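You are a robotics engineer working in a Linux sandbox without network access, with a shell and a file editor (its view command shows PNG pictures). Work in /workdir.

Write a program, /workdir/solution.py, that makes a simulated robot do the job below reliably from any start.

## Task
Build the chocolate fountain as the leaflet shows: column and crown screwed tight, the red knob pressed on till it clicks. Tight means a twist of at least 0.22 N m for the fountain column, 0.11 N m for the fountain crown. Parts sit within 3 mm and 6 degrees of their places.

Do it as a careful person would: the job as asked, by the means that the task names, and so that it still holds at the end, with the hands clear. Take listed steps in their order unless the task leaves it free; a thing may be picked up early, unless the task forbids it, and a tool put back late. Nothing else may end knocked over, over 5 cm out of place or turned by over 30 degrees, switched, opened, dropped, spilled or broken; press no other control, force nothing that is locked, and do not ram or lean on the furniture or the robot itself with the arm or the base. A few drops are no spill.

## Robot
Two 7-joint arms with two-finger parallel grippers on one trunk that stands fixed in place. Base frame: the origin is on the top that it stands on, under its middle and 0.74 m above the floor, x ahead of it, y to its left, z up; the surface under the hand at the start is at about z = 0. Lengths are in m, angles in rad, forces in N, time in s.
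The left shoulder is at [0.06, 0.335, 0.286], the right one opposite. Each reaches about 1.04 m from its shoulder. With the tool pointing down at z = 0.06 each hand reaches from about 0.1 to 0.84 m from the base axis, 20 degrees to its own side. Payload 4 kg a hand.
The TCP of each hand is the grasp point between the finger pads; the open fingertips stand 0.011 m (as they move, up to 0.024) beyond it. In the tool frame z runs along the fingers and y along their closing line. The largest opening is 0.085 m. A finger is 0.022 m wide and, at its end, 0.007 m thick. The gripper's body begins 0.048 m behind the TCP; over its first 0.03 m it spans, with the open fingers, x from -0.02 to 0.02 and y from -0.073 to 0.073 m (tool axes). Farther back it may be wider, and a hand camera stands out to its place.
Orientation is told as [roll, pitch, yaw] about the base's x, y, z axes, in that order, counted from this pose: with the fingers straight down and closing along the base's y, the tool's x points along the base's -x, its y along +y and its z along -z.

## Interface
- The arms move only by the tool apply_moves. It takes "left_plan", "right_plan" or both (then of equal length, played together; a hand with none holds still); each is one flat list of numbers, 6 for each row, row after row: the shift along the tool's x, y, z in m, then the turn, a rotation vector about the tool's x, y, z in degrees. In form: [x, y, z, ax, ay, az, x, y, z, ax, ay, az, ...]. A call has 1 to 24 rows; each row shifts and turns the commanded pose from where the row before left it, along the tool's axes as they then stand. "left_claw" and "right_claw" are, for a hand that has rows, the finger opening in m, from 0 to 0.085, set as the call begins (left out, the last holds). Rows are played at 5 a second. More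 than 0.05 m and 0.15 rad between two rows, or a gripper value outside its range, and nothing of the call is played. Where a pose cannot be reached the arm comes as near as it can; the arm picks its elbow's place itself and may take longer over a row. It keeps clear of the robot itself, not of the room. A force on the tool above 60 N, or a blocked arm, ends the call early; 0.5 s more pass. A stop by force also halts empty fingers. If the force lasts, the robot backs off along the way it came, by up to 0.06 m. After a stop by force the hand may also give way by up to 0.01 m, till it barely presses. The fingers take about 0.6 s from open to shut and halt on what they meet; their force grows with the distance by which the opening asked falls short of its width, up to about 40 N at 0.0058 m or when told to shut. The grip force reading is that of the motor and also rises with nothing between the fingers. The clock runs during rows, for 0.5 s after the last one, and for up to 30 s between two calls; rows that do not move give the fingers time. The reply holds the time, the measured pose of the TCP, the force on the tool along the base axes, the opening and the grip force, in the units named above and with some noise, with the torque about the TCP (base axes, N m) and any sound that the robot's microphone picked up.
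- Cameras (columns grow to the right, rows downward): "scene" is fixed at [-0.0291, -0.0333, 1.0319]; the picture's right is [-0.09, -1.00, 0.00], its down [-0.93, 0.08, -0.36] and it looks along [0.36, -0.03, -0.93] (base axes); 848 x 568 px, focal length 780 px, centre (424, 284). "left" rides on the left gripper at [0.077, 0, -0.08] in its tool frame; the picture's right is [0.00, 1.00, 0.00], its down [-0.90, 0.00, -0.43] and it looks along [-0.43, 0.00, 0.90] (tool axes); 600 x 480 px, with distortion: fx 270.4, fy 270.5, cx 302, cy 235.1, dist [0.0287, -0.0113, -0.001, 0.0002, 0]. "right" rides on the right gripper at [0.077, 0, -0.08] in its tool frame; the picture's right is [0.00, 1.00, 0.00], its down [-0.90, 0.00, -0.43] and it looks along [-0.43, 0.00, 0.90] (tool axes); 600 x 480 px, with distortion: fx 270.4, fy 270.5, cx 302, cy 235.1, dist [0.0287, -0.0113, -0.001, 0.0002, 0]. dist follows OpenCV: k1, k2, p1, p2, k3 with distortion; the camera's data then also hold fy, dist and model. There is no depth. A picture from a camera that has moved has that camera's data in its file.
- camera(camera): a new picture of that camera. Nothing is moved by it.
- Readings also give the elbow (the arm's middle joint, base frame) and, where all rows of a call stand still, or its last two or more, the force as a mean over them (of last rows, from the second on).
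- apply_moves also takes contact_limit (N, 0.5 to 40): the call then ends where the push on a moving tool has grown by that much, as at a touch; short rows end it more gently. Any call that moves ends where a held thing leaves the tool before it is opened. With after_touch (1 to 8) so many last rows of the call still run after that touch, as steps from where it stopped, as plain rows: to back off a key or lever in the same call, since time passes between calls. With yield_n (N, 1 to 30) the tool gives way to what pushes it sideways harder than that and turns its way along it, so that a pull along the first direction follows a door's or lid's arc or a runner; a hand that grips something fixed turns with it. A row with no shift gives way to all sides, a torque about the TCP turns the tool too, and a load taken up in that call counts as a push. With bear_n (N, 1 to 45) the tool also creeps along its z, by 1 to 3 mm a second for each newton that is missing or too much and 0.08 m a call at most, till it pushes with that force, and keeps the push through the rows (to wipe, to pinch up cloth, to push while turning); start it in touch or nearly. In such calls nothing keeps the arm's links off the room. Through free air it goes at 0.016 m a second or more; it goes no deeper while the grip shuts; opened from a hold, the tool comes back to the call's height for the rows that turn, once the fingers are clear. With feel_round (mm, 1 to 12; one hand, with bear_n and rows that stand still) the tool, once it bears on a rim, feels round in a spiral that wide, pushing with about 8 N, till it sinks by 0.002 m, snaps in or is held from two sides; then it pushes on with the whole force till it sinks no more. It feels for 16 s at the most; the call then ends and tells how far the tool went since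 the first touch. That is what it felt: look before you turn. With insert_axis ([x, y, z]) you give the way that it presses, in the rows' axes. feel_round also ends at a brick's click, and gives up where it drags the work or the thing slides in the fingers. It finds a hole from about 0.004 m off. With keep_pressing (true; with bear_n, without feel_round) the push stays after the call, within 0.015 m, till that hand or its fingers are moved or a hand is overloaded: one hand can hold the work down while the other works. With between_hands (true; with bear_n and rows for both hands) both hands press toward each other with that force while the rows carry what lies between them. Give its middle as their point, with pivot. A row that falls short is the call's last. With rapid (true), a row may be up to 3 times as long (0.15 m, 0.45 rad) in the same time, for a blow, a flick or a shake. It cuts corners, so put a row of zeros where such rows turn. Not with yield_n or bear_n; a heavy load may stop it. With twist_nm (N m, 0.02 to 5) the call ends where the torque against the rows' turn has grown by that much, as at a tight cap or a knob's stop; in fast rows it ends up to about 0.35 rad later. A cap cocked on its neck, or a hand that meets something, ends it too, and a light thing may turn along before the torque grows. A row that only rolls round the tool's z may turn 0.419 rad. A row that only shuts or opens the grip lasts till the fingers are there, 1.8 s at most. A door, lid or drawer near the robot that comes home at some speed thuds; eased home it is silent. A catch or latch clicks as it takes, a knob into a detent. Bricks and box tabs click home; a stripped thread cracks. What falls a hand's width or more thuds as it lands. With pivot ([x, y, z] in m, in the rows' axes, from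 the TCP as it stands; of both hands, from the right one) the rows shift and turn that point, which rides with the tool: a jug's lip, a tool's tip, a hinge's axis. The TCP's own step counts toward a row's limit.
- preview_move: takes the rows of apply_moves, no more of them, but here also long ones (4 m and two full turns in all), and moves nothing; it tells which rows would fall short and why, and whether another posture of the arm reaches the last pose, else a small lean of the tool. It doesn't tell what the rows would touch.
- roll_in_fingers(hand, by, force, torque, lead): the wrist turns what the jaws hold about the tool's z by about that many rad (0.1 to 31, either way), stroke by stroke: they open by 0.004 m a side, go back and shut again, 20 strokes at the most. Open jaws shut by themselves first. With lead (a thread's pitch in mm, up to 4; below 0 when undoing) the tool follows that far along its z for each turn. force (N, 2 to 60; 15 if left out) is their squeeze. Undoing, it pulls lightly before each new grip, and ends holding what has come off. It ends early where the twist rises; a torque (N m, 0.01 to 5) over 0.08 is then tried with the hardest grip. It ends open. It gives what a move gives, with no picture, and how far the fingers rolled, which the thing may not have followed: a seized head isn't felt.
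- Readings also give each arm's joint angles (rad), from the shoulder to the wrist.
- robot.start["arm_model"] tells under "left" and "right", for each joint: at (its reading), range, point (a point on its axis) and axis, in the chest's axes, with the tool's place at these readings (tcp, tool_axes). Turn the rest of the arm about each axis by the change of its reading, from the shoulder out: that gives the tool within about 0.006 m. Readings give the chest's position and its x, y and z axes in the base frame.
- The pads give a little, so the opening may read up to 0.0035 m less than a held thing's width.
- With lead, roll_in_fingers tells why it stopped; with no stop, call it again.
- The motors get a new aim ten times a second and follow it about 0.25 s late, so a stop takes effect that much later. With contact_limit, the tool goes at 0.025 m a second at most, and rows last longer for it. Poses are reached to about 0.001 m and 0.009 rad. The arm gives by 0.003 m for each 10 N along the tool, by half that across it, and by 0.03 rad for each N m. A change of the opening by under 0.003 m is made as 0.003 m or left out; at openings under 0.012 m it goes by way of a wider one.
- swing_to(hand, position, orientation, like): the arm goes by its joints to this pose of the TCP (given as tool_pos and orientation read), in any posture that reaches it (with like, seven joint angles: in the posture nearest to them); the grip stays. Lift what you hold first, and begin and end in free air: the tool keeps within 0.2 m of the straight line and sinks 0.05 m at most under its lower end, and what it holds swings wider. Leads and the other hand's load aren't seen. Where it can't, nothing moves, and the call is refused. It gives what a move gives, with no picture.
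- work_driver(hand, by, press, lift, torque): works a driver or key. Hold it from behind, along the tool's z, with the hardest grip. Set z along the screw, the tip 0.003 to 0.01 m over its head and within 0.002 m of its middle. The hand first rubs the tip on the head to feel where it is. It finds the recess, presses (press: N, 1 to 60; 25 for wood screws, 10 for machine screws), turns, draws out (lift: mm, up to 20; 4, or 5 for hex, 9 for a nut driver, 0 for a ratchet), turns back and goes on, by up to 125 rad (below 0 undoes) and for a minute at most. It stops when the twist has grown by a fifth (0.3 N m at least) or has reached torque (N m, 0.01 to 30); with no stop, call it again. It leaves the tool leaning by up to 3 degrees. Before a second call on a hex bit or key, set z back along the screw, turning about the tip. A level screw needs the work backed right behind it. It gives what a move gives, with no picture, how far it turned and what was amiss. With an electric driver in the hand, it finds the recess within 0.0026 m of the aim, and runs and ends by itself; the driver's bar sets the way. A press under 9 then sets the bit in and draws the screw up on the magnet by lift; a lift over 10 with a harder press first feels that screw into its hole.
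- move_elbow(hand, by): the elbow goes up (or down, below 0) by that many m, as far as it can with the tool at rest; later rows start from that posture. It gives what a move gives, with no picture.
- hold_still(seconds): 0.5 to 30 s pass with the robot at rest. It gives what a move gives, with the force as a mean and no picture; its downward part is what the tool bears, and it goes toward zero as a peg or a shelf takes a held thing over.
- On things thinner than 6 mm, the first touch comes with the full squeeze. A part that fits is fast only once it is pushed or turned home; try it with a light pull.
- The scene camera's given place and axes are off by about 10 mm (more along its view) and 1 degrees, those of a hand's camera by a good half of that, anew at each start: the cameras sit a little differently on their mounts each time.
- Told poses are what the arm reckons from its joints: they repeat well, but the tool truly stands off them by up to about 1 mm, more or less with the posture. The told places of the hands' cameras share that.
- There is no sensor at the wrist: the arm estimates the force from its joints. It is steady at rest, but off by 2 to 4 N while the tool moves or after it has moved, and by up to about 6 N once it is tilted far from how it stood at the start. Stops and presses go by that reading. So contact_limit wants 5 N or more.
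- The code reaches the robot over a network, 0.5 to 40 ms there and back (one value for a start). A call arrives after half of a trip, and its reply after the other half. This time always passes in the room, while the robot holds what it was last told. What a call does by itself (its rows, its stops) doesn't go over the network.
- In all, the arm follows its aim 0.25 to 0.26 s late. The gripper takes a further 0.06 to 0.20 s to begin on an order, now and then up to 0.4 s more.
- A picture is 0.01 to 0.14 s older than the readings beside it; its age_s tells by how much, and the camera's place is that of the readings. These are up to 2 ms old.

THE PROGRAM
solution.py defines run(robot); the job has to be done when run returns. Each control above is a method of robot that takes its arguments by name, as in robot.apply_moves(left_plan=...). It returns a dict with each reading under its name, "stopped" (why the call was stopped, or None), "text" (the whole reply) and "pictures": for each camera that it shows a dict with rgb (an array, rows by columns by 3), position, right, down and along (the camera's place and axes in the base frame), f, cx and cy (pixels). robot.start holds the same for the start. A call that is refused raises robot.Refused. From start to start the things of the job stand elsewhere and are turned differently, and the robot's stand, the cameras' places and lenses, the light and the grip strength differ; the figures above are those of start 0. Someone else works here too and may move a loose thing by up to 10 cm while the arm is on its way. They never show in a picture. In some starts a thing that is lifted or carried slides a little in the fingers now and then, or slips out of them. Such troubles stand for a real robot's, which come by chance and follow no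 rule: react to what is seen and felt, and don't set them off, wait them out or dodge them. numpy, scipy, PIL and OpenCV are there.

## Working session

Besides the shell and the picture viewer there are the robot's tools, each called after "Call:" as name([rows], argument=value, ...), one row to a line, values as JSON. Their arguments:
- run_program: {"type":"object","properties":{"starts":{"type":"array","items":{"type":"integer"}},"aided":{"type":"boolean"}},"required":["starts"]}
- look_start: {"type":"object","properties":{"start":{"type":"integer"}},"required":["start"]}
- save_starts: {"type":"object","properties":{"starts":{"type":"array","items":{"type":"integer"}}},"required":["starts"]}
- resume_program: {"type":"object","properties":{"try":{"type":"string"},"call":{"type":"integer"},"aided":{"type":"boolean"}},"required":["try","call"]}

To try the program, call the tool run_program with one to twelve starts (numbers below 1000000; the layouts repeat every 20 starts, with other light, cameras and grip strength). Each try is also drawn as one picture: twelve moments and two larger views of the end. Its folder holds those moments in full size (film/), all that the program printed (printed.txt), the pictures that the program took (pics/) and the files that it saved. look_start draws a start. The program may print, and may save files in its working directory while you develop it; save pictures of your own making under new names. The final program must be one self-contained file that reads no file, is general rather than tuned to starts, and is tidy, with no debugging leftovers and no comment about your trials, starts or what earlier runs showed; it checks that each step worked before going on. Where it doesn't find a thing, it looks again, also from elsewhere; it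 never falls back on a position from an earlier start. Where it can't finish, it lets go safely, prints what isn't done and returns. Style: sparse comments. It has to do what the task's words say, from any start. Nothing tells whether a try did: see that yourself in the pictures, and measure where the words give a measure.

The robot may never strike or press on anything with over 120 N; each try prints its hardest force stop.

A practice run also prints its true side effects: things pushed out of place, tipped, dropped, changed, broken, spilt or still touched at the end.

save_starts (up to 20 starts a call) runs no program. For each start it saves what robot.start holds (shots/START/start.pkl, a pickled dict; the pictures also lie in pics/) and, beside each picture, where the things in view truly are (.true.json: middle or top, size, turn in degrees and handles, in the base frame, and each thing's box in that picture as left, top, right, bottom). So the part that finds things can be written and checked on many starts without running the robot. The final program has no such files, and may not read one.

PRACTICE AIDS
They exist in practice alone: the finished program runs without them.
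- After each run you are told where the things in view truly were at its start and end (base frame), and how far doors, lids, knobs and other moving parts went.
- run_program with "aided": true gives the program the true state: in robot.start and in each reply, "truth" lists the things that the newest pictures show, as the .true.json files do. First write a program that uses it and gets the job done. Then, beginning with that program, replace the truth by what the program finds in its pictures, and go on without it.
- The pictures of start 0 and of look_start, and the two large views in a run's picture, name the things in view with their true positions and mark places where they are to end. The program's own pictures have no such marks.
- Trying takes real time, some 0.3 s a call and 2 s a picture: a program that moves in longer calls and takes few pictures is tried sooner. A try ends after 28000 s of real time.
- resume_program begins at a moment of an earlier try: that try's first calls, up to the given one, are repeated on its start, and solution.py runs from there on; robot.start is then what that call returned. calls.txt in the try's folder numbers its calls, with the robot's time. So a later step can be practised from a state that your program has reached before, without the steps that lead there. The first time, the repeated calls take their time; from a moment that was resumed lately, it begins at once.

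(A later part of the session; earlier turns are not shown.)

```bash
cd /workdir; cut -c1-230 runs/018_start1/printed.txt | head -150
```

```text
  #1 5s l swing<swing<park p[0.3875 0.2824 0.3734] o[  1.8 -10.2  90.3] F[1.6, -0.5, -0.6] w0.0851 q[-0.2  0.1 -0.5  1.5  0.2  1.6  1.2] dq 0.06 
  #2 9s l swing<swing<park p[0.2499 0.3089 0.4501] o[ -0.1  -0.1 179.8] F[2.1, -0.4, 1.6] w0.0851 q[ 0.1 -0.3 -0.   1.6 -0.   1.8 -0.1] dq 0.02 
  #3 12s r swing<swing<travel p[ 0.3756 -0.2008  0.3074] o[-11.1  -7.6   1.4] F[1.1, 1.1, 0.8] w0.0851 q[0.7 0.1 0.1 1.8 0.2 1.3 2.5] dq 0.02 
  #4 15s r swing<swing<travel p[ 0.3169 -0.239   0.3024] o[ 0.1 -0.1  0. ] F[0.4, 0.9, -0.6] w0.0851 q[ 1.6 -0.2  1.   2.   0.2  1.3  2.6] dq 0.04 
     det v[0] circle_base<survey base: 0.51 [ 0.3497 -0.0459  0.0048] ax[ 0. -0.] err [-0.3  6.1  4.3] tilt 0
  #7 19s r swing<swing<travel p[ 0.3349 -0.1437  0.2975] o[  0.5  -6.3 -30. ] F[0.2, -0.2, 0.3] w0.0851 q[1.2 0.  0.6 1.9 0.1 1.2 1.9] dq 0.06 
  #8 22s r swing<swing<travel p[ 0.327  -0.0462  0.24  ] o[ -0.1   0.1 -59.7] F[-0.4, 0.8, 0.3] w0.0851 q[ 0.8  0.3 -0.   1.8  0.   1.1  1.3] dq 0.02 
     det v[1] circle_base<survey base: 0.63 [ 0.3545 -0.0503  0.0049] ax[-0.004 -0.   ] err [4.3 1.6 4.4] tilt 0
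  #11 27s r swing<swing<travel p[ 0.3421 -0.0253  0.3401] o[   0.1    0.3 -120.1] F[0.2, 0.5, -0.5] w0.0851 q[ 0.8  0.2  0.   1.5 -0.   1.4  0.2] dq 0.01 
     det v[2] circle_base<survey base: 0.41 [ 0.3538 -0.055   0.0059] ax[-0.     0.001] err [ 3.8 -2.9  5.4] tilt 0
  #14 31s r swing<swing<travel p[ 0.3475 -0.2487  0.3003] o[   0.    0. -180.] F[1.1, 1.7, -0.1] w0.0851 q[ 0.3 -0.   0.   1.9  0.   1.3 -0.3] dq 0.05 
     det v[3] circle_base<survey base: 0.63 [ 0.3473 -0.0554  0.0019] ax[-0.    -0.001] err [-2.8 -3.4  1.4] tilt 0
  #17 39s r swing<swing<travel p[ 0.3282 -0.0566  0.2602] o[ 0.   0.  90.2] F[-0.7, 0.2, 0.1] w0.0851 q[ 0.8  0.2 -0.   1.8  0.   1.2 -2.4] dq 0.04 
     det v[4] circle_base<survey base: 0.58 [ 0.3449 -0.0502  0.0055] ax[ 0.    -0.005] err [-5.1  1.7  5. ] tilt 0
     mount 5 [-2.5 -3.8  3.6] [-0.12 -0.45  0.17] misfit 0.61
  #20 46s r swing<swing<park p[ 0.3857 -0.3091  0.3616] o[  0.    0.2 134.9] F[-0.4, -0.3, 0.9] w0.0851 q[ 0.2  0.   0.2  1.7 -0.   1.5 -0.8] dq 0.18 
  #21 51s r swing<swing<park p[ 0.2504 -0.4785  0.4505] o[  0.1   0.2 180. ] F[1.1, -0.3, 0.4] w0.0851 q[-0.6 -0.2  0.   1.5  0.   1.8  0.7] dq 0.04 
  #22 54s l swing<swing<travel p[0.3096 0.1828 0.3037] o[  1.3 -45.8 132.8] F[0.0, -0.1, 2.7] w0.0851 q[ 1.   0.6  0.7  1.4 -0.   1.9  0.5] dq 0.03 
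  #23 61s l swing<swing<travel p[0.3189 0.13   0.2974] o[ 0.1  0.2 14.9] F[0.1, -1.9, 1.9] w0.0851 q[ 1.9  0.2  1.4  1.8 -0.2  1.3  2.5] dq 0.12 
     det v[5] circle_base<survey base: 0.73 [ 0.3499 -0.0462 -0.0004] ax[-0. -0.] err [-0.1  5.8 -0.9] tilt 0
  #26 65s l swing<swing<travel p[0.3384 0.044  0.2747] o[ 1.6 -6.5 36.2] F[1.3, -0.7, 1.8] w0.0851 q[ 1.4  0.3  0.6  1.7 -0.1  1.2  1.8] dq 0.07 
  #27 67s l swing<swing<travel p[ 0.3278 -0.0531  0.24  ] o[ 0.2  0.1 59.9] F[0.9, -1.6, 0.8] w0.0851 q[ 0.9  0.4 -0.   1.5  0.   1.2  1.1] dq 0.03 
     det v[6] circle_base<survey base: 0.67 [ 0.3453 -0.0488  0.0025] ax[-0.    -0.003] err [-4.7  3.1  2. ] tilt 0
  #30 73s l swing<swing<travel p[ 0.3431 -0.0748  0.3398] o[ -0.1   0.3 120. ] F[-0.4, -0.9, 1.1] w0.0851 q[ 1.   0.4  0.   1.2 -0.   1.5  0.1] dq 0.01 
     det v[7] circle_base<survey base: 0.58 [ 0.3447 -0.0557 -0.0024] ax[ 0. -0.] err [-5.3 -3.7 -2.9] tilt 0
  #33 76s l swing<swing<travel p[0.3627 0.0308 0.315 ] o[ -4.5  -0.5 148.2] F[0.0, -2.5, 2.4] w0.0851 q[ 1.2  0.3  0.6  1.5 -0.1  1.4 -0.1] dq 0.05 
  #34 79s l swing<swing<travel p[0.3558 0.1382 0.2975] o[   0.1    0.1 -180. ] F[0.6, -1.1, 2.1] w0.0851 q[ 1.6  0.2  1.2  1.8 -0.2  1.3 -0.3] dq 0.06 
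     det v[8] circle_base<survey base: 0.75 [ 0.3519 -0.0591  0.0016] ax[-0.     0.004] err [ 1.8 -6.9  1.1] tilt 0
  #37 84s l swing<swing<travel p[0.3564 0.0531 0.2771] o[  -1.4    3.7 -135.9] F[-1.2, 0.2, 2.4] w0.0851 q[ 1.2  0.3  0.6  1.6 -0.1  1.3 -1.4] dq 0.01 
  #38 88s l swing<swing<travel p[ 0.3286 -0.0427  0.2605] o[  0.1   0.2 -90.1] F[1.1, 0.0, 0.7] w0.0851 q[ 1.   0.4  0.   1.5  0.   1.2 -2.5] dq 0.01 
     det v[9] circle_base<survey base: 0.63 [ 0.3572 -0.0518  0.0027] ax[-0.003  0.001] err [7.1 0.2 2.2] tilt 0
     mount 5 [-4.5 -1.3  1. ] [-0.15 -0.37  0.12] misfit 0.58
     det vall survey<run base: 0.54 [ 0.3505 -0.0519  0.0003] ax[-0.004 -0.001] err [ 0.4  0.1 -0.2] tilt 0
     det vall survey<run basin: 0.52 [0.3954 0.266  0.0035] ax[-0.001 -0.005] err [ 1.4  0.9 -0.5] tilt 0
     det vall survey<run column: 0.52 [0.4359 0.1162 0.0035] ax[ 0.009 -0.001] err [ 0.5  0.1 -1. ] tilt 0
     det vall survey<run auger: 0.42 [0.3266 0.1148 0.0065] ax[-0. -0.] err [ 0.6 -0.2 -0.5] tilt 0
     det vall survey<run large tier: 0.49 [ 0.3773 -0.3734  0.0025] ax[0. 0.] err [ 0.3 -0.4 -1.5] tilt 0
     det vall survey<run middle tier: 0.66 [ 0.2556 -0.2403  0.0027] ax[ 0. -0.] err [ 0.6 -0.3 -1.3] tilt 0
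     det vall survey<run small tier: 0.64 [ 0.2309 -0.384   0.0025] ax[ 0.001 -0.   ] err [-0.1  0.  -1.5] tilt 0
     det vall survey<run crown: 0.54 [0.2514 0.3045 0.002 ] ax[ 0. -0.] err [ 0.4  0.5 -2.5] tilt 0
     det vall survey<run knob: 0.63 [0.2522 0.2043 0.0019] ax[ 0. -0.] err [ 0.2  0.3 -2.6] tilt 0
     mount 19 [-2.  -5.6  2.8] [-0.5  -0.5   0.11] misfit 0.48
     mount 23 [-4.1 -1.6  1. ] [-0.24 -0.42  0.14] misfit 0.45
  #41 120s l swing<swing<park p[0.3497 0.1496 0.26  ] o[ -41.7   19.8 -107.9] F[0.0, -0.2, -0.5] w0.0851 q[ 0.6  0.7  0.   1.3  0.1  1.9 -2. ] dq 0.04 
  #42 127s l swing<swing<park p[0.2501 0.3085 0.4498] o[   0.1   -0.1 -179.7] F[1.9, -2.1, -0.9] w0.0851 q[ 0.1 -0.3  0.   1.6  0.   1.8 -0.1] dq 0.02 
  #43 129s r swing<swing<travel p[ 0.3895 -0.2996  0.3837] o[   0.1    0.  -134.7] F[0.1, -0.9, 1.1] w0.0851 q[-0.1  0.  -0.2  1.6  0.   1.5  0.7] dq 0.17 
  #44 132s r swing<swing<travel p[ 0.3287 -0.0305  0.2998] o[  0.1  -0.3 -90. ] F[0.0, 0.4, 0.0] w0.0851 q[ 0.8  0.2 -0.1  1.6  0.   1.3  0.7] dq 0.06 
     det v[10] search<survey auger: 0.10 [0.549  0.0377 0.007 ] ax[0. 0.] err [223.  -77.3  -0. ] tilt 0
  #47 135s r swing<swing<travel p[ 0.329  -0.0309  0.3001] o[  0.1  -0.2 -90.1] F[0.1, 0.3, 0.0] w0.0851 q[ 0.8  0.2 -0.1  1.6  0.   1.3  0.7] dq 0.06 
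     det v[11] search<survey auger: 0.23 [0.3758 0.0055 0.0072] ax[ 0. -0.] err [  49.8 -109.6    0.2] tilt 0
  #50 139s r swing<swing<park p[ 0.3892 -0.3021  0.3827] o[   0.4   -0.4 -135.2] F[0.7, 1.5, 0.3] w0.0851 q[0.2 0.  0.1 1.6 0.  1.5 0.7] dq 0.12 
  #51 142s r swing<swing<park p[ 0.2509 -0.4784  0.4503] o[   0.     0.3 -179.8] F[-0.3, 0.5, 0.3] w0.0851 q[-0.6 -0.2  0.   1.5  0.   1.8  0.7] dq 0.04 
  #52 145s l swing<swing<travel p[0.2888 0.2463 0.3819] o[ -3.1  -0.7 134.2] F[-0.6, -0.2, 1.3] w0.0851 q[-0.5 -0.2 -0.7  1.8 -0.1  1.5  0.7] dq 0.02 
  #53 148s l swing<swing<travel p[0.317  0.2029 0.2971] o[ 0.1  0.  90.2] F[0.3, -1.0, 1.3] w0.0851 q[-1.2 -0.2 -1.4  1.9 -0.2  1.3  1.4] dq 0.03 
     det v[12] search<survey auger: 0.44 [0.3269 0.1165 0.0075] ax[ 0.003 -0.014] err [1.1 0.3 0.5] tilt 0
== put_on basin cpu 37
  #56 156s l swing<swing<travel p[0.4003 0.2672 0.3342] o[  15.4   -8.6 -159.1] F[-0.6, -0.6, 1.4] w0.0851 q[-0.7  0.2 -0.7  1.7 -0.2  1.4 -0.4] dq 0.00 
  #57 161s l swing<swing<travel p[0.4692 0.3382 0.2348] o[-21.    0.2 -44.8] F[-1.2, -1.6, 1.8] w0.0851 q[-0.2  0.5  0.   1.5 -0.2  1.5 -2.1] dq 0.02 
     fit v[13] locate<check_on base: 0.66 [ 0.35   -0.0538 -0.0011] ax[-0.004 -0.002] err [-0.2 -1.9 -1.6] tilt 0
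     fit v[13] locate<check_on basin: 0.91 [0.3951 0.2657 0.0038] ax[-0.001 -0.001] err [ 1.1  0.6 -0.2] tilt 0
     fit v[13] locate<check_on middle tier: 0.67 [ 0.2555 -0.241   0.0027] ax[-0. -0.] err [ 0.5 -1.  -1.3] tilt 0
     fit v[13] locate<check_on small tier: 0.70 [ 0.2308 -0.3853  0.0027] ax[ 0. -0.] err [-0.2 -1.3 -1.3] tilt 0
     fit v[13] locate<check_on crown: 0.70 [0.2528 0.3048 0.0052] ax[ 0. -0.] err [1.8 0.8 0.7] tilt 0
     fit v[13] locate<check_on knob: 0.85 [0.252  0.2031 0.002 ] ax[-0. -0.] err [-0.  -0.9 -2.5] tilt 0
     fit v[13] locate<check_on auger: 0.69 [0.3277 0.1186 0.0073] ax[-0.003 -0.013] err [1.4 2.5 0.3] tilt 0
  #60 164s l go<pick<put_on p[0.4692 0.3402 0.0779] o[-21.3   0.3 -44.9] F[0.6, -1.1, 2.8] w0.0264 q[-0.2  0.7  0.   1.7 -0.3  1.1 -2. ] 
     fit v[14] locate<pick basin: 0.89 [0.395  0.2659 0.0038] ax[-0.002 -0.   ] err [ 1.   0.9 -0.2] tilt 0
  #63 168s l go<pick<put_on p[0.4592 0.3304 0.0436] o[-21.2   0.3 -44.9] F[0.9, -1.5, 3.0] w0.0264 q[-0.1  0.8  0.   1.7 -0.3  1.  -2. ] 
     fit v[15] locate<pick basin: 0.84 [0.3949 0.2656 0.0041] ax[-0.002  0.   ] err [0.8 0.6 0.1] tilt 0
  #66 170s l grip<pick<put_on p[0.4592 0.3303 0.044 ] o[-21.    0.3 -44.9] F[0.7, -2.2, 3.3] w0.0068 q[-0.1  0.8  0.   1.7 -0.3  1.  -2. ] 
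  #67 172s l go<pick<put_on p[0.4595 0.3304 0.0792] o[-21.1   0.3 -45. ] F[-0.8, -0.4, 0.0] w0.0068 q[-0.2  0.7  0.   1.7 -0.2  1.  -2. ] 
  #68 173s l go<rise<pick p[0.4589 0.331  0.2498] o[-21.1   0.3 -45. ] F[-0.9, -0.1, -0.8] w0.0068 q[-0.1  0.5  0.1  1.5 -0.2  1.5 -2.1] 
  #69 177s l swing<swing<travel p[0.3339 0.1092 0.3052] o[ -15.4   -4.8 -146.4] F[1.8, 0.1, -1.8] w0.0068 q[ 0.6  0.3 -0.1  1.5  0.   1.6 -1.3] dq 0.01 
  #70 180s l swing<swing<travel p[ 0.2543 -0.0171  0.2494] o[-21.1   0.1 120.2] F[1.1, -0.9, -1.4] w0.0068 q[ 1.3  0.3 -0.1  1.7  0.4  1.2 -0.5] dq 0.06 
     fit v[16] in_hand<put_on basin: 0.55 [0.3322 0.0287 0.2097] ax[-0.    -0.004] err [ 0.2 -0.4 -0.3] tilt 0
     fit v[16] locate<put_on base: 0.62 [ 0.3507 -0.0516 -0.0002] ax[-0.002 -0.001] err [ 0.7  0.4 -0.7] tilt 0
     fit v[16] seat<put_on base: 0.62 [ 0.3507 -0.0516 -0.0003] ax[ 0. -0.] err [ 0.7  0.4 -0.8] tilt 0
  #73 182s l go<settle<line_up p[ 0.2727 -0.0977  0.2494] o[-21.2   0.3 120.1] F[2.1, -0.9, -0.2] w0.0068 q[ 1.3  0.5 -0.   1.4  0.4  1.3 -0.4] 
  #74 184s l go<put_on<run p[ 0.273  -0.0973  0.1317] o[-21.2   0.3 120.1] F[-0.6, -0.8, -0.3] w0.0068 q[ 1.3  0.6 -0.   1.6  0.4  1.  -0.5] 
     fit v[17] in_hand<put_on basin: 0.76 [ 0.3507 -0.0518  0.092 ] ax[ 0.002 -0.004] err [ 0.8  0.2 -0. ] tilt 0
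     fit v[17] seat<put_on base: 0.70 [ 0.3511 -0.0512 -0.0005] ax[0. 0.] err [ 1.1  0.8 -1. ] tilt 0
  #77 187s l lower<insert<put_on p[ 0.2726 -0.0969  0.1019] o[-21.1   0.2 120.1] F[-0.4, -1.7, 0.7] w0.0072 q[ 1.3  0.7 -0.   1.6  0.4  1.  -0.6] 
  #78 189s l lower<insert<put_on p[ 0.2729 -0.0969  0.095 ] o[-21.1   0.3 120.1] F[0.0, -1.6, 0.9] w0.0068 q[ 1.3  0.7 -0.   1.6  0.4  0.9 -0.6] >> ['stopped in row 6 (left hand): the force on the tool changed by as much as was as
  #79 190s l lower<insert<put_on p[ 0.2727 -0.0968  0.095 ] o[-21.1   0.3 120.1] F[-0.1, -1.4, 0.3] w0.0068 q[ 1.3  0.7 -0.   1.6  0.4  0.9 -0.6] >> ['stopped in row 3 (left hand): the force on the tool changed by as much as was a
     fit v[18] in_hand<insert basin: 0.71 [ 0.3507 -0.0515  0.0554] ax[-0.    -0.004] err [ 0.7 -0.6  0.4] tilt 0
     fit v[18] seat<insert base: 0.65 [ 0.3508 -0.0516  0.0007] ax[-0.  0.] err [0.8 0.4 0.2] tilt 0
  #82 193s l grip<let_go<put_on p[ 0.2739 -0.0961  0.0954] o[-21.1   0.3 120.1] F[-1.1, -0.4, 1.8] w0.0264 q[ 1.3  0.7 -0.   1.7  0.4  0.9 -0.6] 
  #83 194s l go<let_go<put_on p[ 0.2603 -0.1035  0.1289] o[-21.1   0.3 120.1] F[1.4, -1.3, -0.1] w0.0264 q[ 1.3  0.7 -0.   1.6  0.4  1.  -0.6] 
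     fit v[19] on_fountain<put_on basin: 0.71 [ 0.3509 -0.0517  0.055 ] ax[ 0.    -0.002] err [ 0.9 -0.7 -0. ] tilt 0
== put_on column cpu 40
  #86 198s l go<rise<swing p[ 0.2601 -0.1031  0.2354] o[-21.1   0.3 120.1] F[-0.6, -1.3, -1.1] w0.0264 q[ 1.3  0.5 -0.   1.5  0.4  1.3 -0.5] 
  #87 201s l swing<swing<travel p[0.437  0.1152 0.2348] o[  -0.1   -0.5 -164.8] F[0.1, -2.1, 1.5] w0.0264 q[ 0.5  0.4  0.   1.6 -0.   1.1 -0.8] dq 0.03 
     fit v[20] locate<check_on stack2: 0.76 [ 0.35   -0.0529 -0.0006] ax[0.01  0.004] err [ 0.5 -0.7 -1.1] tilt 0
     fit v[20] locate<check_on column: 0.79 [0.4369 0.1158 0.0039] ax[ 0.    -0.001] err [ 0.9 -0.3 -0.6] tilt 0
     fit v[20] locate<check_on crown: 0.61 [0.252  0.3043 0.0033] ax[ 0. -0.] err [ 1.   0.3 -1.2] tilt 0
     fit v[20] locate<check_on knob: 0.85 [0.2517 0.2045 0.0019] ax[ 0. -0.] err [-0.3  0.5 -2.6] tilt 0
  #90 203s l go<pick<put_on p[0.4377 0.1164 0.1915] o[  -0.2   -0.6 -164.9] F[0.5, -2.1, 2.8] w0.0604 q[ 0.5  0.4  0.   1.7 -0.   1.  -0.8] 
     fit v[21] locate<pick column: 0.72 [0.4369 0.1158 0.0047] ax[ 0.003 -0.001] err [ 1.1 -0.2  0.2] tilt 0
  #93 206s l go<pick<put_on p[0.4378 0.116  0.1502] o[  -0.2   -0.6 -164.9] F[1.0, -1.1, 2.2] w0.0604 q[ 0.5  0.5  0.   1.8 -0.   0.9 -0.8] 
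     fit v[22] locate<pick column: 0.70 [0.4369 0.1157 0.0048] ax[0.003 0.001] err [ 1.2 -0.2  0.3] tilt 0
  #96 209s l grip<pick<put_on p[0.4378 0.116  0.1503] o[  -0.2   -0.5 -164.9] F[1.0, -1.2, 2.2] w0.0336 q[ 0.5  0.5  0.   1.8 -0.   0.9 -0.8] 
  #97 211s l go<pick<put_on p[0.4377 0.1155 0.1856] o[  -0.2   -0.5 -164.9] F[-0.3, -1.4, -1.7] w0.0336 q[ 0.5  0.4  0.   1.7 -0.   1.  -0.8] 
  #98 212s l go<rise<pick p[0.4371 0.1157 0.3557] o[  -0.2   -0.5 -164.9] F[1.1, -0.7, -1.2] w0.0336 q[ 0.5  0.3  0.   1.3 -0.   1.5 -0.8] 
  #99 216s l swing<swing<travel p[0.3113 0.0125 0.3554] o[ -0.4  -0.3 120.1] F[0.6, -1.1, 0.3] w0.0336 q[ 0.9  0.2 -0.   1.4  0.   1.5  0.1] dq 0.04 
     fit v[23] in_hand<put_on column: 0.67 [0.3113 0.0138 0.2104] ax[ 0.003 -0.002] err [ 0.5 -0.4 -0.1] tilt 0
     fit v[23] locate<put_on stack2: 0.91 [ 0.3511 -0.0516 -0.    ] ax[-0.001 -0.001] err [ 1.   0.4 -0.5] tilt 0
     fit v[23] seat<put_on stack2: 0.91 [ 0.351  -0.0516 -0.    ] ax[0. 0.] err [ 1.   0.4 -0.5] tilt 0
  #102 218s l go<settle<line_up p[ 0.3508 -0.0535  0.3549] o[ -0.4  -0.4 120.1] F[-1.7, 0.1, -2.8] w0.0336 q[ 0.9  0.4 -0.1  1.2  0.   1.6  0.1] 
  #103 220s l go<put_on<run p[ 0.3509 -0.053   0.2376] o[ -0.4  -0.3 120.2] F[-0.7, 0.1, 0.2] w0.0336 q[ 0.9  0.5 -0.   1.5  0.   1.2  0.1] 
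     fit v[24] in_hand<put_on column: 0.69 [ 0.3509 -0.0516  0.0917] ax[ 0.    -0.001] err [1.  0.3 0.2] tilt 0
     fit v[24] seat<put_on stack2: 0.90 [ 0.3511 -0.0516  0.0001] ax[0. 0.] err [ 1.1  0.5 -0.4] tilt 0
  #106 223s l lower<insert<put_on p[ 0.3514 -0.0528  0.2162] o[ -0.4  -0.3 120.2] F[1.0, -2.0, 0.6] w0.0336 q[ 0.9  0.5 -0.   1.5  0.   1.1  0.1] 
  #107 224s l lower<insert<put_on p[ 0.3506 -0.0534  0.21  ] o[ -0.4  -0.3 120.2] F[0.6, -0.4, 2.2] w0.0336 q[ 0.9  0.5 -0.   1.5  0.   1.1  0.1] >> ['stopped in row 6 (left hand): the force on the tool changed by as much as was a
  #108 226s l lower<insert<put_on p[ 0.3506 -0.0534  0.21  ] o[ -0.4  -0.3 120.2] F[0.7, -0.7, 2.3] w0.0336 q[ 0.9  0.5 -0.   1.5  0.   1.1  0.1] >> ['stopped in row 4 (left hand): the force on the tool changed by as much as was a
     fit v[25] in_hand<insert column: 0.66 [ 0.3499 -0.0516  0.0644] ax[ 0.003 -0.004] err [ 0.2  0.1 -0.1] tilt 0
     fit v[25] seat<insert stack2: 0.90 [ 0.3508 -0.0517  0.0002] ax[-0.  0.] err [ 0.8  0.3 -0.3] tilt 0
  #111 229s l grip<let_go<put_on p[ 0.3517 -0.0523  0.21  ] o[ -0.4  -0.3 120.2] F[0.7, -1.1, 1.7] w0.0600 q[ 0.9  0.5 -0.   1.5  0.   1.1  0.1] 
  #112 230s l go<let_go<put_on p[ 0.35   -0.054   0.2539] o[ -0.4  -0.2 120.2] F[1.1, -0.9, -1.0] w0.0600 q[ 0.9  0.5 -0.   1.4  0.   1.2  0.1] 
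     fit v[26] on_fountain<put_on column: 0.75 [ 0.3503 -0.0518  0.0641] ax[-0.001 -0.001] err [ 0.2  0.1 -0.4] tilt 0
== screw column cpu 43
  #115 238s l swing<swing<travel p[ 0.35   -0.0521  0.2582] o[   0.    -0.2 -105.2] F[-0.7, -1.9, 1.1] w0.0600 q[ 0.9  0.4  0.   1.4 -0.   1.3 -2.2] dq 0.04 
     fit v[27] locate<come_over stack3: 0.73 [ 0.3511 -0.0508  0.0003] ax[-0.003 -0.004] err [ 0.9  1.  -0.2] tilt 0
     fit v[27] on_fountain<come_over column: 0.73 [ 0.3504 -0.0518  0.0643] ax[0.001 0.001] err [ 0.4  0.3 -0.2] tilt 0
  #118 242s l go<screw<run p[ 0.3502 -0.0519  0.2091] o[   0.    -0.1 -105.2] F[0.8, 0.9, 2.0] w0.0600 q[ 0.9  0.5  0.   1.5 -0.   1.1 -2.2] 
  #119 253s l screw<run<run p[ 0.3498 -0.0525  0.2072] o[-0.1 -0.1 25.8] F[-0.6, -2.9, 2.0] w0.0507 q[ 0.4  0.6 -0.8  1.5  0.5  1.2  1.4] >> ['fingers rolled: 3.997', 'strokes: 2']
  #120 256s l screw<run<run p[ 0.3498 -0.0517  0.2073] o[   0.2   -0.1 -129. ] F[0.2, -0.2, -0.4] w0.0600 q[ 1.   0.5  0.1  1.6 -0.   1.1 -1.8] 
  #121 258s l go<settle<screw p[ 0.3501 -0.0518  0.2071] o[  -0.1    0.1 -105.2] F[0.4, -0.8, 1.7] w0.0600 q[ 1.   0.5  0.2  1.5 -0.1  1.1 -2.1] 
  #122 268s l screw<run<run p[ 0.3497 -0.0515  0.2053] o[ 0.4 -0.1 25.5] F[-0.7, -1.7, 0.7] w0.0511 q[ 0.5  0.6 -0.8  1.5  0.4  1.2  1.4] >> ['fingers rolled: 3.997', 'strokes: 2']
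  #123 272s l screw<run<run p[ 0.3492 -0.0519  0.2046] o[  -0.2    0.2 -127.2] F[-0.8, -0.8, -0.1] w0.0600 q[ 1.   0.5  0.1  1.5 -0.1  1.1 -1.8] 
  #124 273s l go<settle<screw p[ 0.3506 -0.0518  0.2063] o[  -0.1    0.1 -104.8] F[0.6, -1.4, 0.9] w0.0600 q[ 1.1  0.5  0.2  1.5 -0.1  1.1 -2.1] 
  #125 283s l screw<run<run p[ 0.3496 -0.0524  0.2041] o[-0.2 -0.1 25.8] F[0.3, -0.3, 0.1] w0.0511 q[ 0.5  0.6 -0.7  1.5  0.4  1.2  1.4] >> ['fingers rolled: 3.997', 'strokes: 2']
  #126 287s l screw<run<run p[ 0.3494 -0.0515  0.2046] o[  -0.2    0.2 -126.7] F[0.5, 0.1, 0.6] w0.0604 q[ 1.   0.5  0.2  1.6 -0.1  1.1 -1.8] 
  #127 288s l go<settle<screw p[ 0.351  -0.0526  0.2031] o[   0.1   -0.3 -105.2] F[-0.5, -2.5, -0.5] w0.0604 q[ 1.1  0.5  0.2  1.6 -0.1  1.1 -2.1] 
  #128 289s l go<settle<screw p[ 0.3508 -0.0512  0.2039] o[   0.1   -0.3 -105.3] F[-0.4, -2.5, -0.4] w0.0604 q[ 1.1  0.5  0.2  1.6 -0.1  1.1 -2.1] 
  #129 303s l screw<run<run p[ 0.3501 -0.0523  0.2035] o[   0.1   -0.4 -113. ] F[-1.2, 0.2, 1.5] w0.0507 q[ 1.1  0.5  0.2  1.6 -0.1  1.1 -2. ] >> ['fingers rolled: 0.838', 'strokes: 2', 'stopped: the twist at the wrist rose to the
  #130 304s l grip<screw<run p[ 0.3501 -0.0523  0.2035] o[   0.1   -0.4 -113. ] F[-1.3, 0.2, 1.6] w0.0600 q[ 1.1  0.5  0.2  1.6 -0.1  1.1 -2. ] 
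  #131 305s l go<screw<run p[ 0.3507 -0.0514  0.2588] o[   0.2   -0.5 -113. ] F[-0.2, -2.5, -0.1] w0.0600 q[ 1.1  0.4  0.2  1.5 -0.1  1.2 -2. ] 
     fit v[28] on_fountain<screw column: 0.73 [ 0.3502 -0.052   0.0578] ax[ 0. -0.] err [ 0.3  0.  -0.7] tilt 0
== put_on auger cpu 44
  #134 310s l swing<swing<travel p[0.3267 0.1128 0.2522] o[ -0.4   0.7 -90.2] F[0.7, -1.9, 0.7] w0.0600 q[ 0.7  0.2  0.   1.9  0.   1.1 -2.3] dq 0.01 
     fit v[29] locate<check_on stack3: 0.73 [ 0.351  -0.0521 -0.0001] ax[-0.003  0.002] err [ 0.9 -0.  -0.6] tilt 0
     fit v[29] locate<check_on middle tier: 0.72 [ 0.2557 -0.2418  0.0031] ax[ 0. -0.] err [ 0.7 -1.8 -0.9] tilt 0
     fit v[29] locate<check_on knob: 0.90 [0.2527 0.2038 0.002 ] ax[-0. -0.] err [ 0.7 -0.2 -2.5] tilt 0
     fit v[29] locate<check_on auger: 0.50 [0.3263 0.1182 0.0078] ax[ 0.003 -0.014] err [0.6 1.9 0.8] tilt 0
     det v[29] locate<check_on auger: 0.59 [0.3266 0.1184 0.0298] ax[ 0. -0.] err [ 0.6  3.4 22.8] tilt 0
While trying to put on the auger: the auger has been moved.
== put_on auger cpu 46
  #137 314s l swing<swing<travel p[0.3262 0.1174 0.2548] o[ -0.1  -0.1 -89.9] F[0.7, -2.2, 0.4] w0.0600 q[ 0.7  0.1  0.   1.9 -0.   1.1 -2.2] dq 0.01 
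     fit v[30] locate<check_on stack3: 0.72 [ 0.3509 -0.0519  0.    ] ax[-0.003  0.002] err [ 0.8  0.2 -0.5] tilt 0
     fit v[30] locate<check_on middle tier: 0.76 [ 0.2556 -0.2418  0.003 ] ax[-0. -0.] err [ 0.6 -1.8 -1. ] tilt 0
```

```bash
cd /workdir; cut -c1-200 runs/018_start1/printed.txt | sed -n 150,215p; for s in 11 5; do echo; echo START $s; grep -n "mount\|survey<run\|While\|^==" runs/018_start$s/printed.txt | cut -c1-160 | head -40; done
```

```text
     fit v[30] locate<check_on middle tier: 0.76 [ 0.2556 -0.2418  0.003 ] ax[-0. -0.] err [ 0.6 -1.8 -1. ] tilt 0
     fit v[30] locate<check_on knob: 0.88 [0.2527 0.204  0.002 ] ax[-0. -0.] err [ 0.7  0.  -2.5] tilt 0
     fit v[30] locate<check_on auger: 0.60 [0.3265 0.1188 0.03  ] ax[-0. -0.] err [ 0.5  3.8 23. ] tilt 0
  #140 316s l go<pick<put_on p[0.3263 0.1184 0.2504] o[ -0.1   0.  -89.9] F[0.8, -1.9, 1.4] w0.0401 q[ 0.7  0.1  0.   1.9 -0.   1.1 -2.2] 
     fit v[31] locate<pick auger: 0.64 [0.3265 0.1199 0.0298] ax[ 0. -0.] err [ 0.5  4.9 22.8] tilt 0
  #143 320s l go<pick<put_on p[0.3267 0.1199 0.2006] o[ -0.2   0.  -89.9] F[0.0, -0.8, 2.3] w0.0401 q[ 0.7  0.2  0.   2.  -0.   0.9 -2.2] 
     fit v[32] locate<pick auger: 0.59 [0.3268 0.1198 0.0295] ax[0.001 0.   ] err [ 0.9  4.8 22.5] tilt 0
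  #146 323s l grip<pick<put_on p[0.3271 0.12   0.2012] o[ -0.1   0.  -89.9] F[0.1, -0.9, 2.4] w0.0112 q[ 0.7  0.2  0.   2.  -0.   0.9 -2.2] 
  #147 324s l go<pick<put_on p[0.3264 0.1202 0.2364] o[ -0.1  -0.1 -89.9] F[0.9, -1.6, -0.1] w0.0112 q[ 0.7  0.2  0.   1.9 -0.   1.1 -2.2] 
  #148 326s l go<rise<pick p[0.3262 0.1201 0.3986] o[ -0.2   0.  -89.9] F[1.2, -1.1, 0.1] w0.0112 q[ 0.7  0.1  0.   1.5 -0.   1.6 -2.2] 
  #149 328s l swing<swing<travel p[ 0.2839 -0.0901  0.3989] o[  -0.3    0.  -149.8] F[-0.6, -1.4, 1.9] w0.0112 q[ 1.1  0.4 -0.   1.1  0.   1.7 -1.6] dq 0.02 
     fit v[33] in_hand<put_on auger: 0.75 [ 0.2831 -0.0892  0.2253] ax[ 0.003 -0.004] err [ 4.4  2.5 20.3] tilt 0
     fit v[33] locate<put_on stack3: 0.78 [ 0.3508 -0.0511 -0.0004] ax[-0.003 -0.003] err [ 0.7  0.7 -0.9] tilt 0
     fit v[33] seat<put_on column: 0.75 [ 0.3505 -0.052   0.0577] ax[-0.001  0.001] err [ 0.4  0.1 -0.8] tilt 0
  #152 331s l go<settle<line_up p[ 0.3503 -0.0524  0.4001] o[  -0.2   -0.1 -149.9] F[-1.2, -2.1, 1.2] w0.0112 q[ 0.9  0.4  0.   1.  -0.   1.7 -1.4] 
  #153 332s l go<settle<line_up p[ 0.3517 -0.0527  0.4004] o[  -0.2    0.  -149.9] F[-0.6, -1.8, 1.1] w0.0112 q[ 0.9  0.4  0.   1.  -0.   1.7 -1.4] 
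  #154 337s l lower<insert<put_on p[ 0.3518 -0.0533  0.3128] o[  -0.1    0.1 -149.9] F[1.1, -1.1, 0.8] w0.0112 q[ 0.9  0.4  0.   1.3  0.   1.4 -1.4] 
  #155 340s l lower<insert<put_on p[ 0.3493 -0.0524  0.2648] o[  -0.1    0.  -149.8] F[-1.0, -0.8, 3.1] w0.0112 q[ 0.9  0.4 -0.   1.4  0.   1.3 -1.4] >> ['stopped in row 14 (left hand): the force on t
  #156 341s l lower<insert<put_on p[ 0.3493 -0.0523  0.2644] o[  -0.1    0.2 -149.9] F[-0.5, -0.9, 0.6] w0.0112 q[ 0.9  0.4 -0.   1.4  0.   1.3 -1.4] >> ['stopped in row 3 (left hand): the force on th
  #157 343s l grip<let_go<put_on p[ 0.3493 -0.0523  0.2644] o[  -0.1    0.2 -149.9] F[-0.5, -0.9, 1.1] w0.0405 q[ 0.9  0.4 -0.   1.4  0.   1.3 -1.4] 
  #158 344s l go<let_go<put_on p[ 0.3499 -0.0521  0.3146] o[  -0.1    0.2 -149.9] F[0.0, -1.8, 0.9] w0.0405 q[ 0.9  0.4  0.   1.3  0.   1.4 -1.4] 
     fit v[34] on_fountain<put_on auger: 0.28 [ 0.3478 -0.0506  0.0804] ax[-0. -0.] err [39.7 25.4 -0.6] tilt 31
While trying to put on the auger: the auger does not sit right.
== put_on auger cpu 49
  #161 350s l swing<swing<park p[0.2501 0.309  0.4502] o[   0.1    0.  -179.6] F[0.3, -1.2, 3.0] w0.0405 q[ 0.1 -0.3  0.   1.6  0.   1.8 -0.1] dq 0.02 
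  #162 352s r swing<swing<travel p[ 0.3956 -0.3052  0.3846] o[  -0.1    0.  -134.7] F[-0.1, 0.4, 1.0] w0.0851 q[0.1 0.1 0.  1.6 0.  1.5 0.7] dq 0.02 
  #163 355s r swing<swing<travel p[ 0.3485 -0.0326  0.3002] o[ -0.1   0.  -90. ] F[0.7, -0.5, 1.2] w0.0851 q[ 0.8  0.3 -0.   1.6  0.   1.3  0.8] dq 0.05 
     det v[35] search<put_on auger: 0.26 [0.3846 0.0228 0.007 ] ax[-0. -0.] err [ 76.6  98.7 -74. ] tilt 31
  #166 357s r swing<swing<travel p[ 0.329  -0.0309  0.3001] o[  0.   0. -90.] F[0.3, -0.5, 1.1] w0.0851 q[ 0.8  0.2 -0.1  1.6  0.   1.3  0.7] dq 0.06 
     det v[36] search<put_on auger: 0.38 [0.3694 0.0283 0.0069] ax[0.    0.001] err [ 61.4 104.4 -74.1] tilt 31
  #169 362s r swing<swing<park p[ 0.3893 -0.3016  0.3831] o[   0.4   -0.2 -134.7] F[1.1, 1.5, 1.2] w0.0851 q[0.1 0.  0.  1.6 0.  1.5 0.7] dq 0.06 
  #170 364s r swing<swing<park p[ 0.2507 -0.4789  0.4495] o[   0.1    0.2 -179.9] F[0.1, 0.5, 1.7] w0.0851 q[-0.6 -0.2  0.   1.5  0.   1.8  0.7] dq 0.04 
  #171 368s l swing<swing<travel p[0.3301 0.2106 0.3   ] o[ 0.1  0.2 90.1] F[0.1, -0.7, 1.8] w0.0405 q[ 0.4 -0.  -0.   1.9 -0.   1.3  1.2] dq 0.02 
     det v[37] search<put_on auger: 0.18 [0.0505 0.3245 0.007 ] ax[0. 0.] err [-257.5  400.5  -74. ] tilt 31
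  #174 374s l swing<swing<park p[0.2499 0.309  0.4498] o[  0.2   0.1 179.9] F[-0.9, -0.6, 0.4] w0.0405 q[ 0.1 -0.3  0.   1.6  0.   1.8 -0.1] dq 0.01 
  #175 378s r swing<swing<travel p[ 0.33   -0.3303  0.2998] o[ -0.2  -0.1 -90. ] F[0.3, 0.0, 0.0] w0.0851 q[-0.  -0.1 -0.   2.   0.   1.3  1.6] dq 0.01 
     det v[38] search<put_on auger: 0.32 [ 0.0188 -0.3895  0.0069] ax[ 0. -0.] err [-289.1 -313.6  -74.1] tilt 31
  #178 386s r swing<swing<travel p[ 0.3666 -0.0511  0.3001] o[   0.2    0.1 -179.9] F[0.3, -1.7, -0.1] w0.0851 q[ 0.7  0.3 -0.1  1.6  0.   1.3 -0.8] dq 0.05 
     det v[39] search<put_on auger: 0.24 [ 0.4171 -0.0872  0.0071] ax[-0.  0.] err [109.1 -11.2 -73.9] tilt 31
  #181 389s r swing<swing<travel p[ 0.347  -0.0491  0.3002] o[   0.2    0.2 -179.9] F[0.3, -0.3, 0.0] w0.0851 q[ 0.8  0.2 -0.   1.6  0.   1.3 -0.8] dq 0.02 
     det v[40] search<put_on auger: 0.20 [0.4158 0.002  0.0071] ax[0. 0.] err [107.8  78.  -73.9] tilt 31
  #184 393s r swing<swing<park p[ 0.3892 -0.3121  0.3835] o[   0.1    0.2 -179.9] F[0.2, 0.2, 0.5] w0.0851 q[ 0.1  0.   0.1  1.6  0.   1.5 -0. ] dq 0.09 
  #185 396s r swing<swing<park p[ 0.25   -0.4793  0.45  ] o[   0.2    0.2 -179.9] F[1.2, 0.9, 0.6] w0.0851 q[-0.6 -0.2  0.   1.6  0.   1.8  0.7] dq 0.04 
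  #186 398s l swing<swing<travel p[0.348  0.2284 0.3001] o[  0.1   0.  179.8] F[-0.3, -0.2, 2.3] w0.0405 q[ 0.3  0.  -0.1  1.9  0.   1.3 -0.3] dq 0.08 
     det v[41] search<put_on auger: 0.28 [0.4438 0.2529 0.007 ] ax[ 0. -0.] err [135.8 328.9 -74. ] tilt 31
  #189 402s l swing<swing<park p[0.2494 0.3089 0.45  ] o[  0.2   0.2 179.8] F[-0.2, -0.8, 0.8] w0.0405 q[ 0.1 -0.3  0.   1.6 -0.   1.8 -0.1] dq 0.01 
  #190 404s r swing<swing<travel p[ 0.348  -0.3483  0.2996] o[   0.1   -0.1 -179.8] F[0.8, -1.3, 0.7] w0.0851 q[-0.2 -0.  -0.1  1.9  0.   1.3  0.1] dq 0.12 
     det v[42] search<put_on auger: 0.27 [ 0.0038 -0.2651  0.0067] ax[0. 0.] err [-304.2 -189.1  -74.3] tilt 31
  #193 414s r swing<swing<travel p[ 0.3489 -0.0689  0.3003] o[-0.3  0.  90.2] F[0.4, -0.1, 1.6] w0.0851 q[ 0.7  0.2 -0.   1.6  0.   1.3 -2.3] dq 0.03 
     det v[43] search<put_on auger: 0.34 [ 0.389  -0.1228  0.0069] ax[-0.  0.] err [ 81.  -46.8 -74.1] tilt 31
  #196 416s r swing<swing<travel p[ 0.3289 -0.0669  0.3   ] o[-0.3  0.  90.3] F[0.9, 0.8, 0.8] w0.0851 q[ 0.7  0.2 -0.   1.7  0.   1.3 -2.4] dq 0.05 
     det v[44] search<put_on auger: 0.22 [ 0.3822 -0.1202  0.0071] ax[0. 0.] err [ 74.2 -44.2 -73.9] tilt 31
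  #199 423s r swing<swing<park p[ 0.3773 -0.3124  0.3806] o[  0.2   0.6 135. ] F[-0.2, 0.4, -0.1] w0.0851 q[ 0.2  0.   0.2  1.6  0.   1.5 -0.8] dq 0.22 
  #200 428s r swing<swing<park p[ 0.251  -0.4792  0.45  ] o[  -0.2   -0.2 -179.8] F[0.7, 0.6, 1.0] w0.0851 q[-0.6 -0.2  0.1  1.5  0.   1.8  0.7] dq 0.08 
  #201 433s l swing<swing<travel p[0.3302 0.2468 0.2996] o[  0.   -0.1 -90.1] F[0.5, -1.2, 2.9] w0.0405 q[ 0.2 -0.  -0.1  1.9 -0.   1.3 -1.9] dq 0.08 
     det v[45] search<put_on auger: 0.28 [0.0594 0.2975 0.0071] ax[-0.  0.] err [-248.6  373.5  -73.9] tilt 31
  #204 441s l swing<swing<park p[0.2501 0.3087 0.4497] o[   0.2    0.1 -179.9] F[1.4, -1.9, 2.3] w0.0405 q[ 0.1 -0.3 -0.   1.6 -0.   1.8 -0.1] dq 0.01 
  #205 447s r swing<swing<travel p[ 0.3296 -0.3661  0.2995] o[ 0.1  0.  90.2] F[0.2, 1.1, 0.2] w0.0851 q[-0.2 -0.1 -0.1  1.9 -0.   1.3 -1.4] dq 0.11 
     det v[46] search<put_on auger: 0.24 [ 0.0536 -0.2862  0.0071] ax[0. 0.] err [-254.4 -210.2  -73.9] tilt 31
While trying to put on the auger: the auger was not found.
== put_on auger cpu 56
  #208 456s r swing<swing<park p[ 0.2508 -0.4791  0.4501] o[   0.     0.  -179.9] F[0.5, 0.2, -0.2] w0.0851 q[-0.6 -0.2  0.   1.5  0.   1.8  0.7] dq 0.04 
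  #209 460s l swing<swing<travel p[0.2498 0.2896 0.2995] o[ 0.  -0.2 89.9] F[-0.9, 0.2, 0.9] w0.0405 q[ 0.2 -0.3  0.   2.1  0.   1.3  1.4] dq 0.04 
     det v[47] search<put_on auger: 0.19 [0.0408 0.4262 0.007 ] ax[0. 0.] err [-267.2  502.2  -74. ] tilt 31
  #212 467s l swing<swing<park p[0.2502 0.3086 0.4501] o[ -0.1   0.1 180. ] F[-0.3, -2.4, -0.1] w0.0405 q[ 0.1 -0.3 -0.   1.6 -0.   1.8 -0.1] dq 0.03 
  #213 470s r swing<swing<travel p[ 0.3891 -0.2995  0.3831] o[  -0.1   -0.1 -135. ] F[0.0, 0.5, 1.0] w0.0851 q[-0.1  0.  -0.2  1.6  0.   1.5  0.7] dq 0.22 

START 11
17:     mount 5 [ 3.5 -2.4  4.4] [-0.04  0.66 -0.86] misfit 0.53
34:     mount 5 [-6.6 -0.4 -4.5] [ 0.02 -0.06  0.05] misfit 0.64
35:     det vall survey<run base: 0.53 [ 0.3632 -0.0073  0.0003] ax[-0.006  0.001] err [-0.  -0.3 -0.2] tilt 0
36:     det vall survey<run basin: 0.46 [0.3645 0.3102 0.0024] ax[ 0.    -0.004] err [-0.5  0.1 -1.6] tilt 0
37:     det vall survey<run column: 0.62 [0.4042 0.1599 0.0041] ax[ 0.001 -0.001] err [-0.7 -0.2 -0.4] tilt 0
38:     det vall survey<run auger: 0.47 [0.2946 0.1595 0.0078] ax[0.001 0.002] err [-0.3 -0.3  0.8] tilt 0
39:     det vall survey<run large tier: 0.62 [ 0.3561 -0.3413  0.0028] ax[-0. -0.] err [-0.9  0.7 -1.2] tilt 0
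40:     det vall survey<run middle tier: 0.65 [ 0.2283 -0.2142  0.0036] ax[-0.    -0.001] err [-0.7 -0.2 -0.4] tilt 0
41:     det vall survey<run small tier: 0.68 [ 0.2102 -0.3586  0.0027] ax[ 0.    -0.001] err [-0.8  0.4 -1.3] tilt 0
42:     det vall survey<run crown: 0.44 [0.221  0.3488 0.0041] ax[ 0. -0.] err [-1.  -1.2 -0.4] tilt 0
43:     det vall survey<run knob: 0.59 [0.2212 0.2497 0.0021] ax[-0. -0.] err [-0.8 -0.3 -2.4] tilt 0
44:     mount 21 [ 3.3 -1.9  4.8] [-0.    0.67 -0.88] misfit 0.48
45:     mount 23 [-6.5 -1.8 -5. ] [-0.26 -0.09  0.05] misfit 0.50
46:== put_on basin cpu 33
83:== put_on column cpu 36
132:== screw column cpu 41
150:== put_on auger cpu 42
183:While trying to put on the auger: the auger does not sit right.
184:== put_on auger cpu 45
212:While trying to put on the auger: the auger is not where it had been seen.
214:== put_on auger cpu 49
256:While trying to put on the auger: the auger was not found.
257:== put_on auger cpu 56
300:While trying to put on the auger: the auger was not found.
301:== put_on auger cpu 62
333:While trying to put on the auger: the auger is not where it had been seen.
335:== put_on auger cpu 67
377:While trying to put on the auger: the auger was not found.
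378:== put_on auger cpu 74
421:While trying to put on the auger: the auger was not found.

START 5
16:     mount 5 [ 0.3  1.7 -3.4] [-0.17  0.23 -0.31] misfit 0.47
33:     mount 5 [-5.7  2.5 -6.4] [0.25 0.13 0.21] misfit 0.51
34:     det vall survey<run base: 0.45 [ 0.3948 -0.1168  0.0012] ax[-0.004 -0.001] err [-0.3  0.2  0.7] tilt 0
35:     det vall survey<run basin: 0.65 [0.4147 0.2099 0.0039] ax[-0.001 -0.001] err [-0.3 -0.1 -0.1] tilt 0
36:     det vall survey<run column: 0.50 [0.4546 0.0604 0.0044] ax[ 0.001 -0.   ] err [-0.3  0.3 -0.1] tilt 0
37:     det vall survey<run auger: 0.43 [0.345  0.0603 0.0069] ax[-0.     0.001] err [-0.1  0.4 -0.1] tilt 0
38:     det vall survey<run large tier: 0.74 [ 0.3865 -0.4313  0.0022] ax[-0.  0.] err [ 0.5  0.7 -1.8] tilt 0
39:     det vall survey<run middle tier: 0.65 [ 0.2345 -0.3331  0.0045] ax[-0.    -0.003] err [0.5 0.8 0.5] tilt 0
40:     det vall survey<run small tier: 0.67 [ 0.248  -0.4783  0.0033] ax[-0. -0.] err [ 1.   1.7 -0.7] tilt 0
41:     det vall survey<run crown: 0.56 [0.2718 0.2495 0.0043] ax[ 0. -0.] err [-0.2 -0.5 -0.2] tilt 0
42:     det vall survey<run knob: 0.71 [0.2719 0.1503 0.0038] ax[-0. -0.] err [-0.1  0.3 -0.7] tilt 0
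43:     mount 24 [ 0.6  2.2 -3.1] [-0.12  0.17 -0.31] misfit 0.47
44:     mount 23 [-5.9  2.5 -6. ] [0.21 0.19 0.14] misfit 0.53
45:== put_on basin cpu 33
80:== put_on column cpu 36
115:== screw column cpu 39
138:== put_on auger cpu 40
167:While trying to put on the auger: the auger does not sit right.
168:== put_on auger cpu 43
201:While trying to put on the auger: the auger is not where it had been seen.
203:== put_on auger cpu 49
216:While trying to put on the auger: the auger is not where it had been seen.
218:== put_on auger cpu 51
253:While trying to put on the auger: the auger was not found.
254:== put_on auger cpu 58
291:While trying to put on the auger: the auger is not where it had been seen.
293:== put_on auger cpu 64
328:While trying to put on the auger: the auger is not where it had been seen.
330:== put_on auger cpu 72
351:While trying to put on the auger: the auger is not where it had been seen.
```

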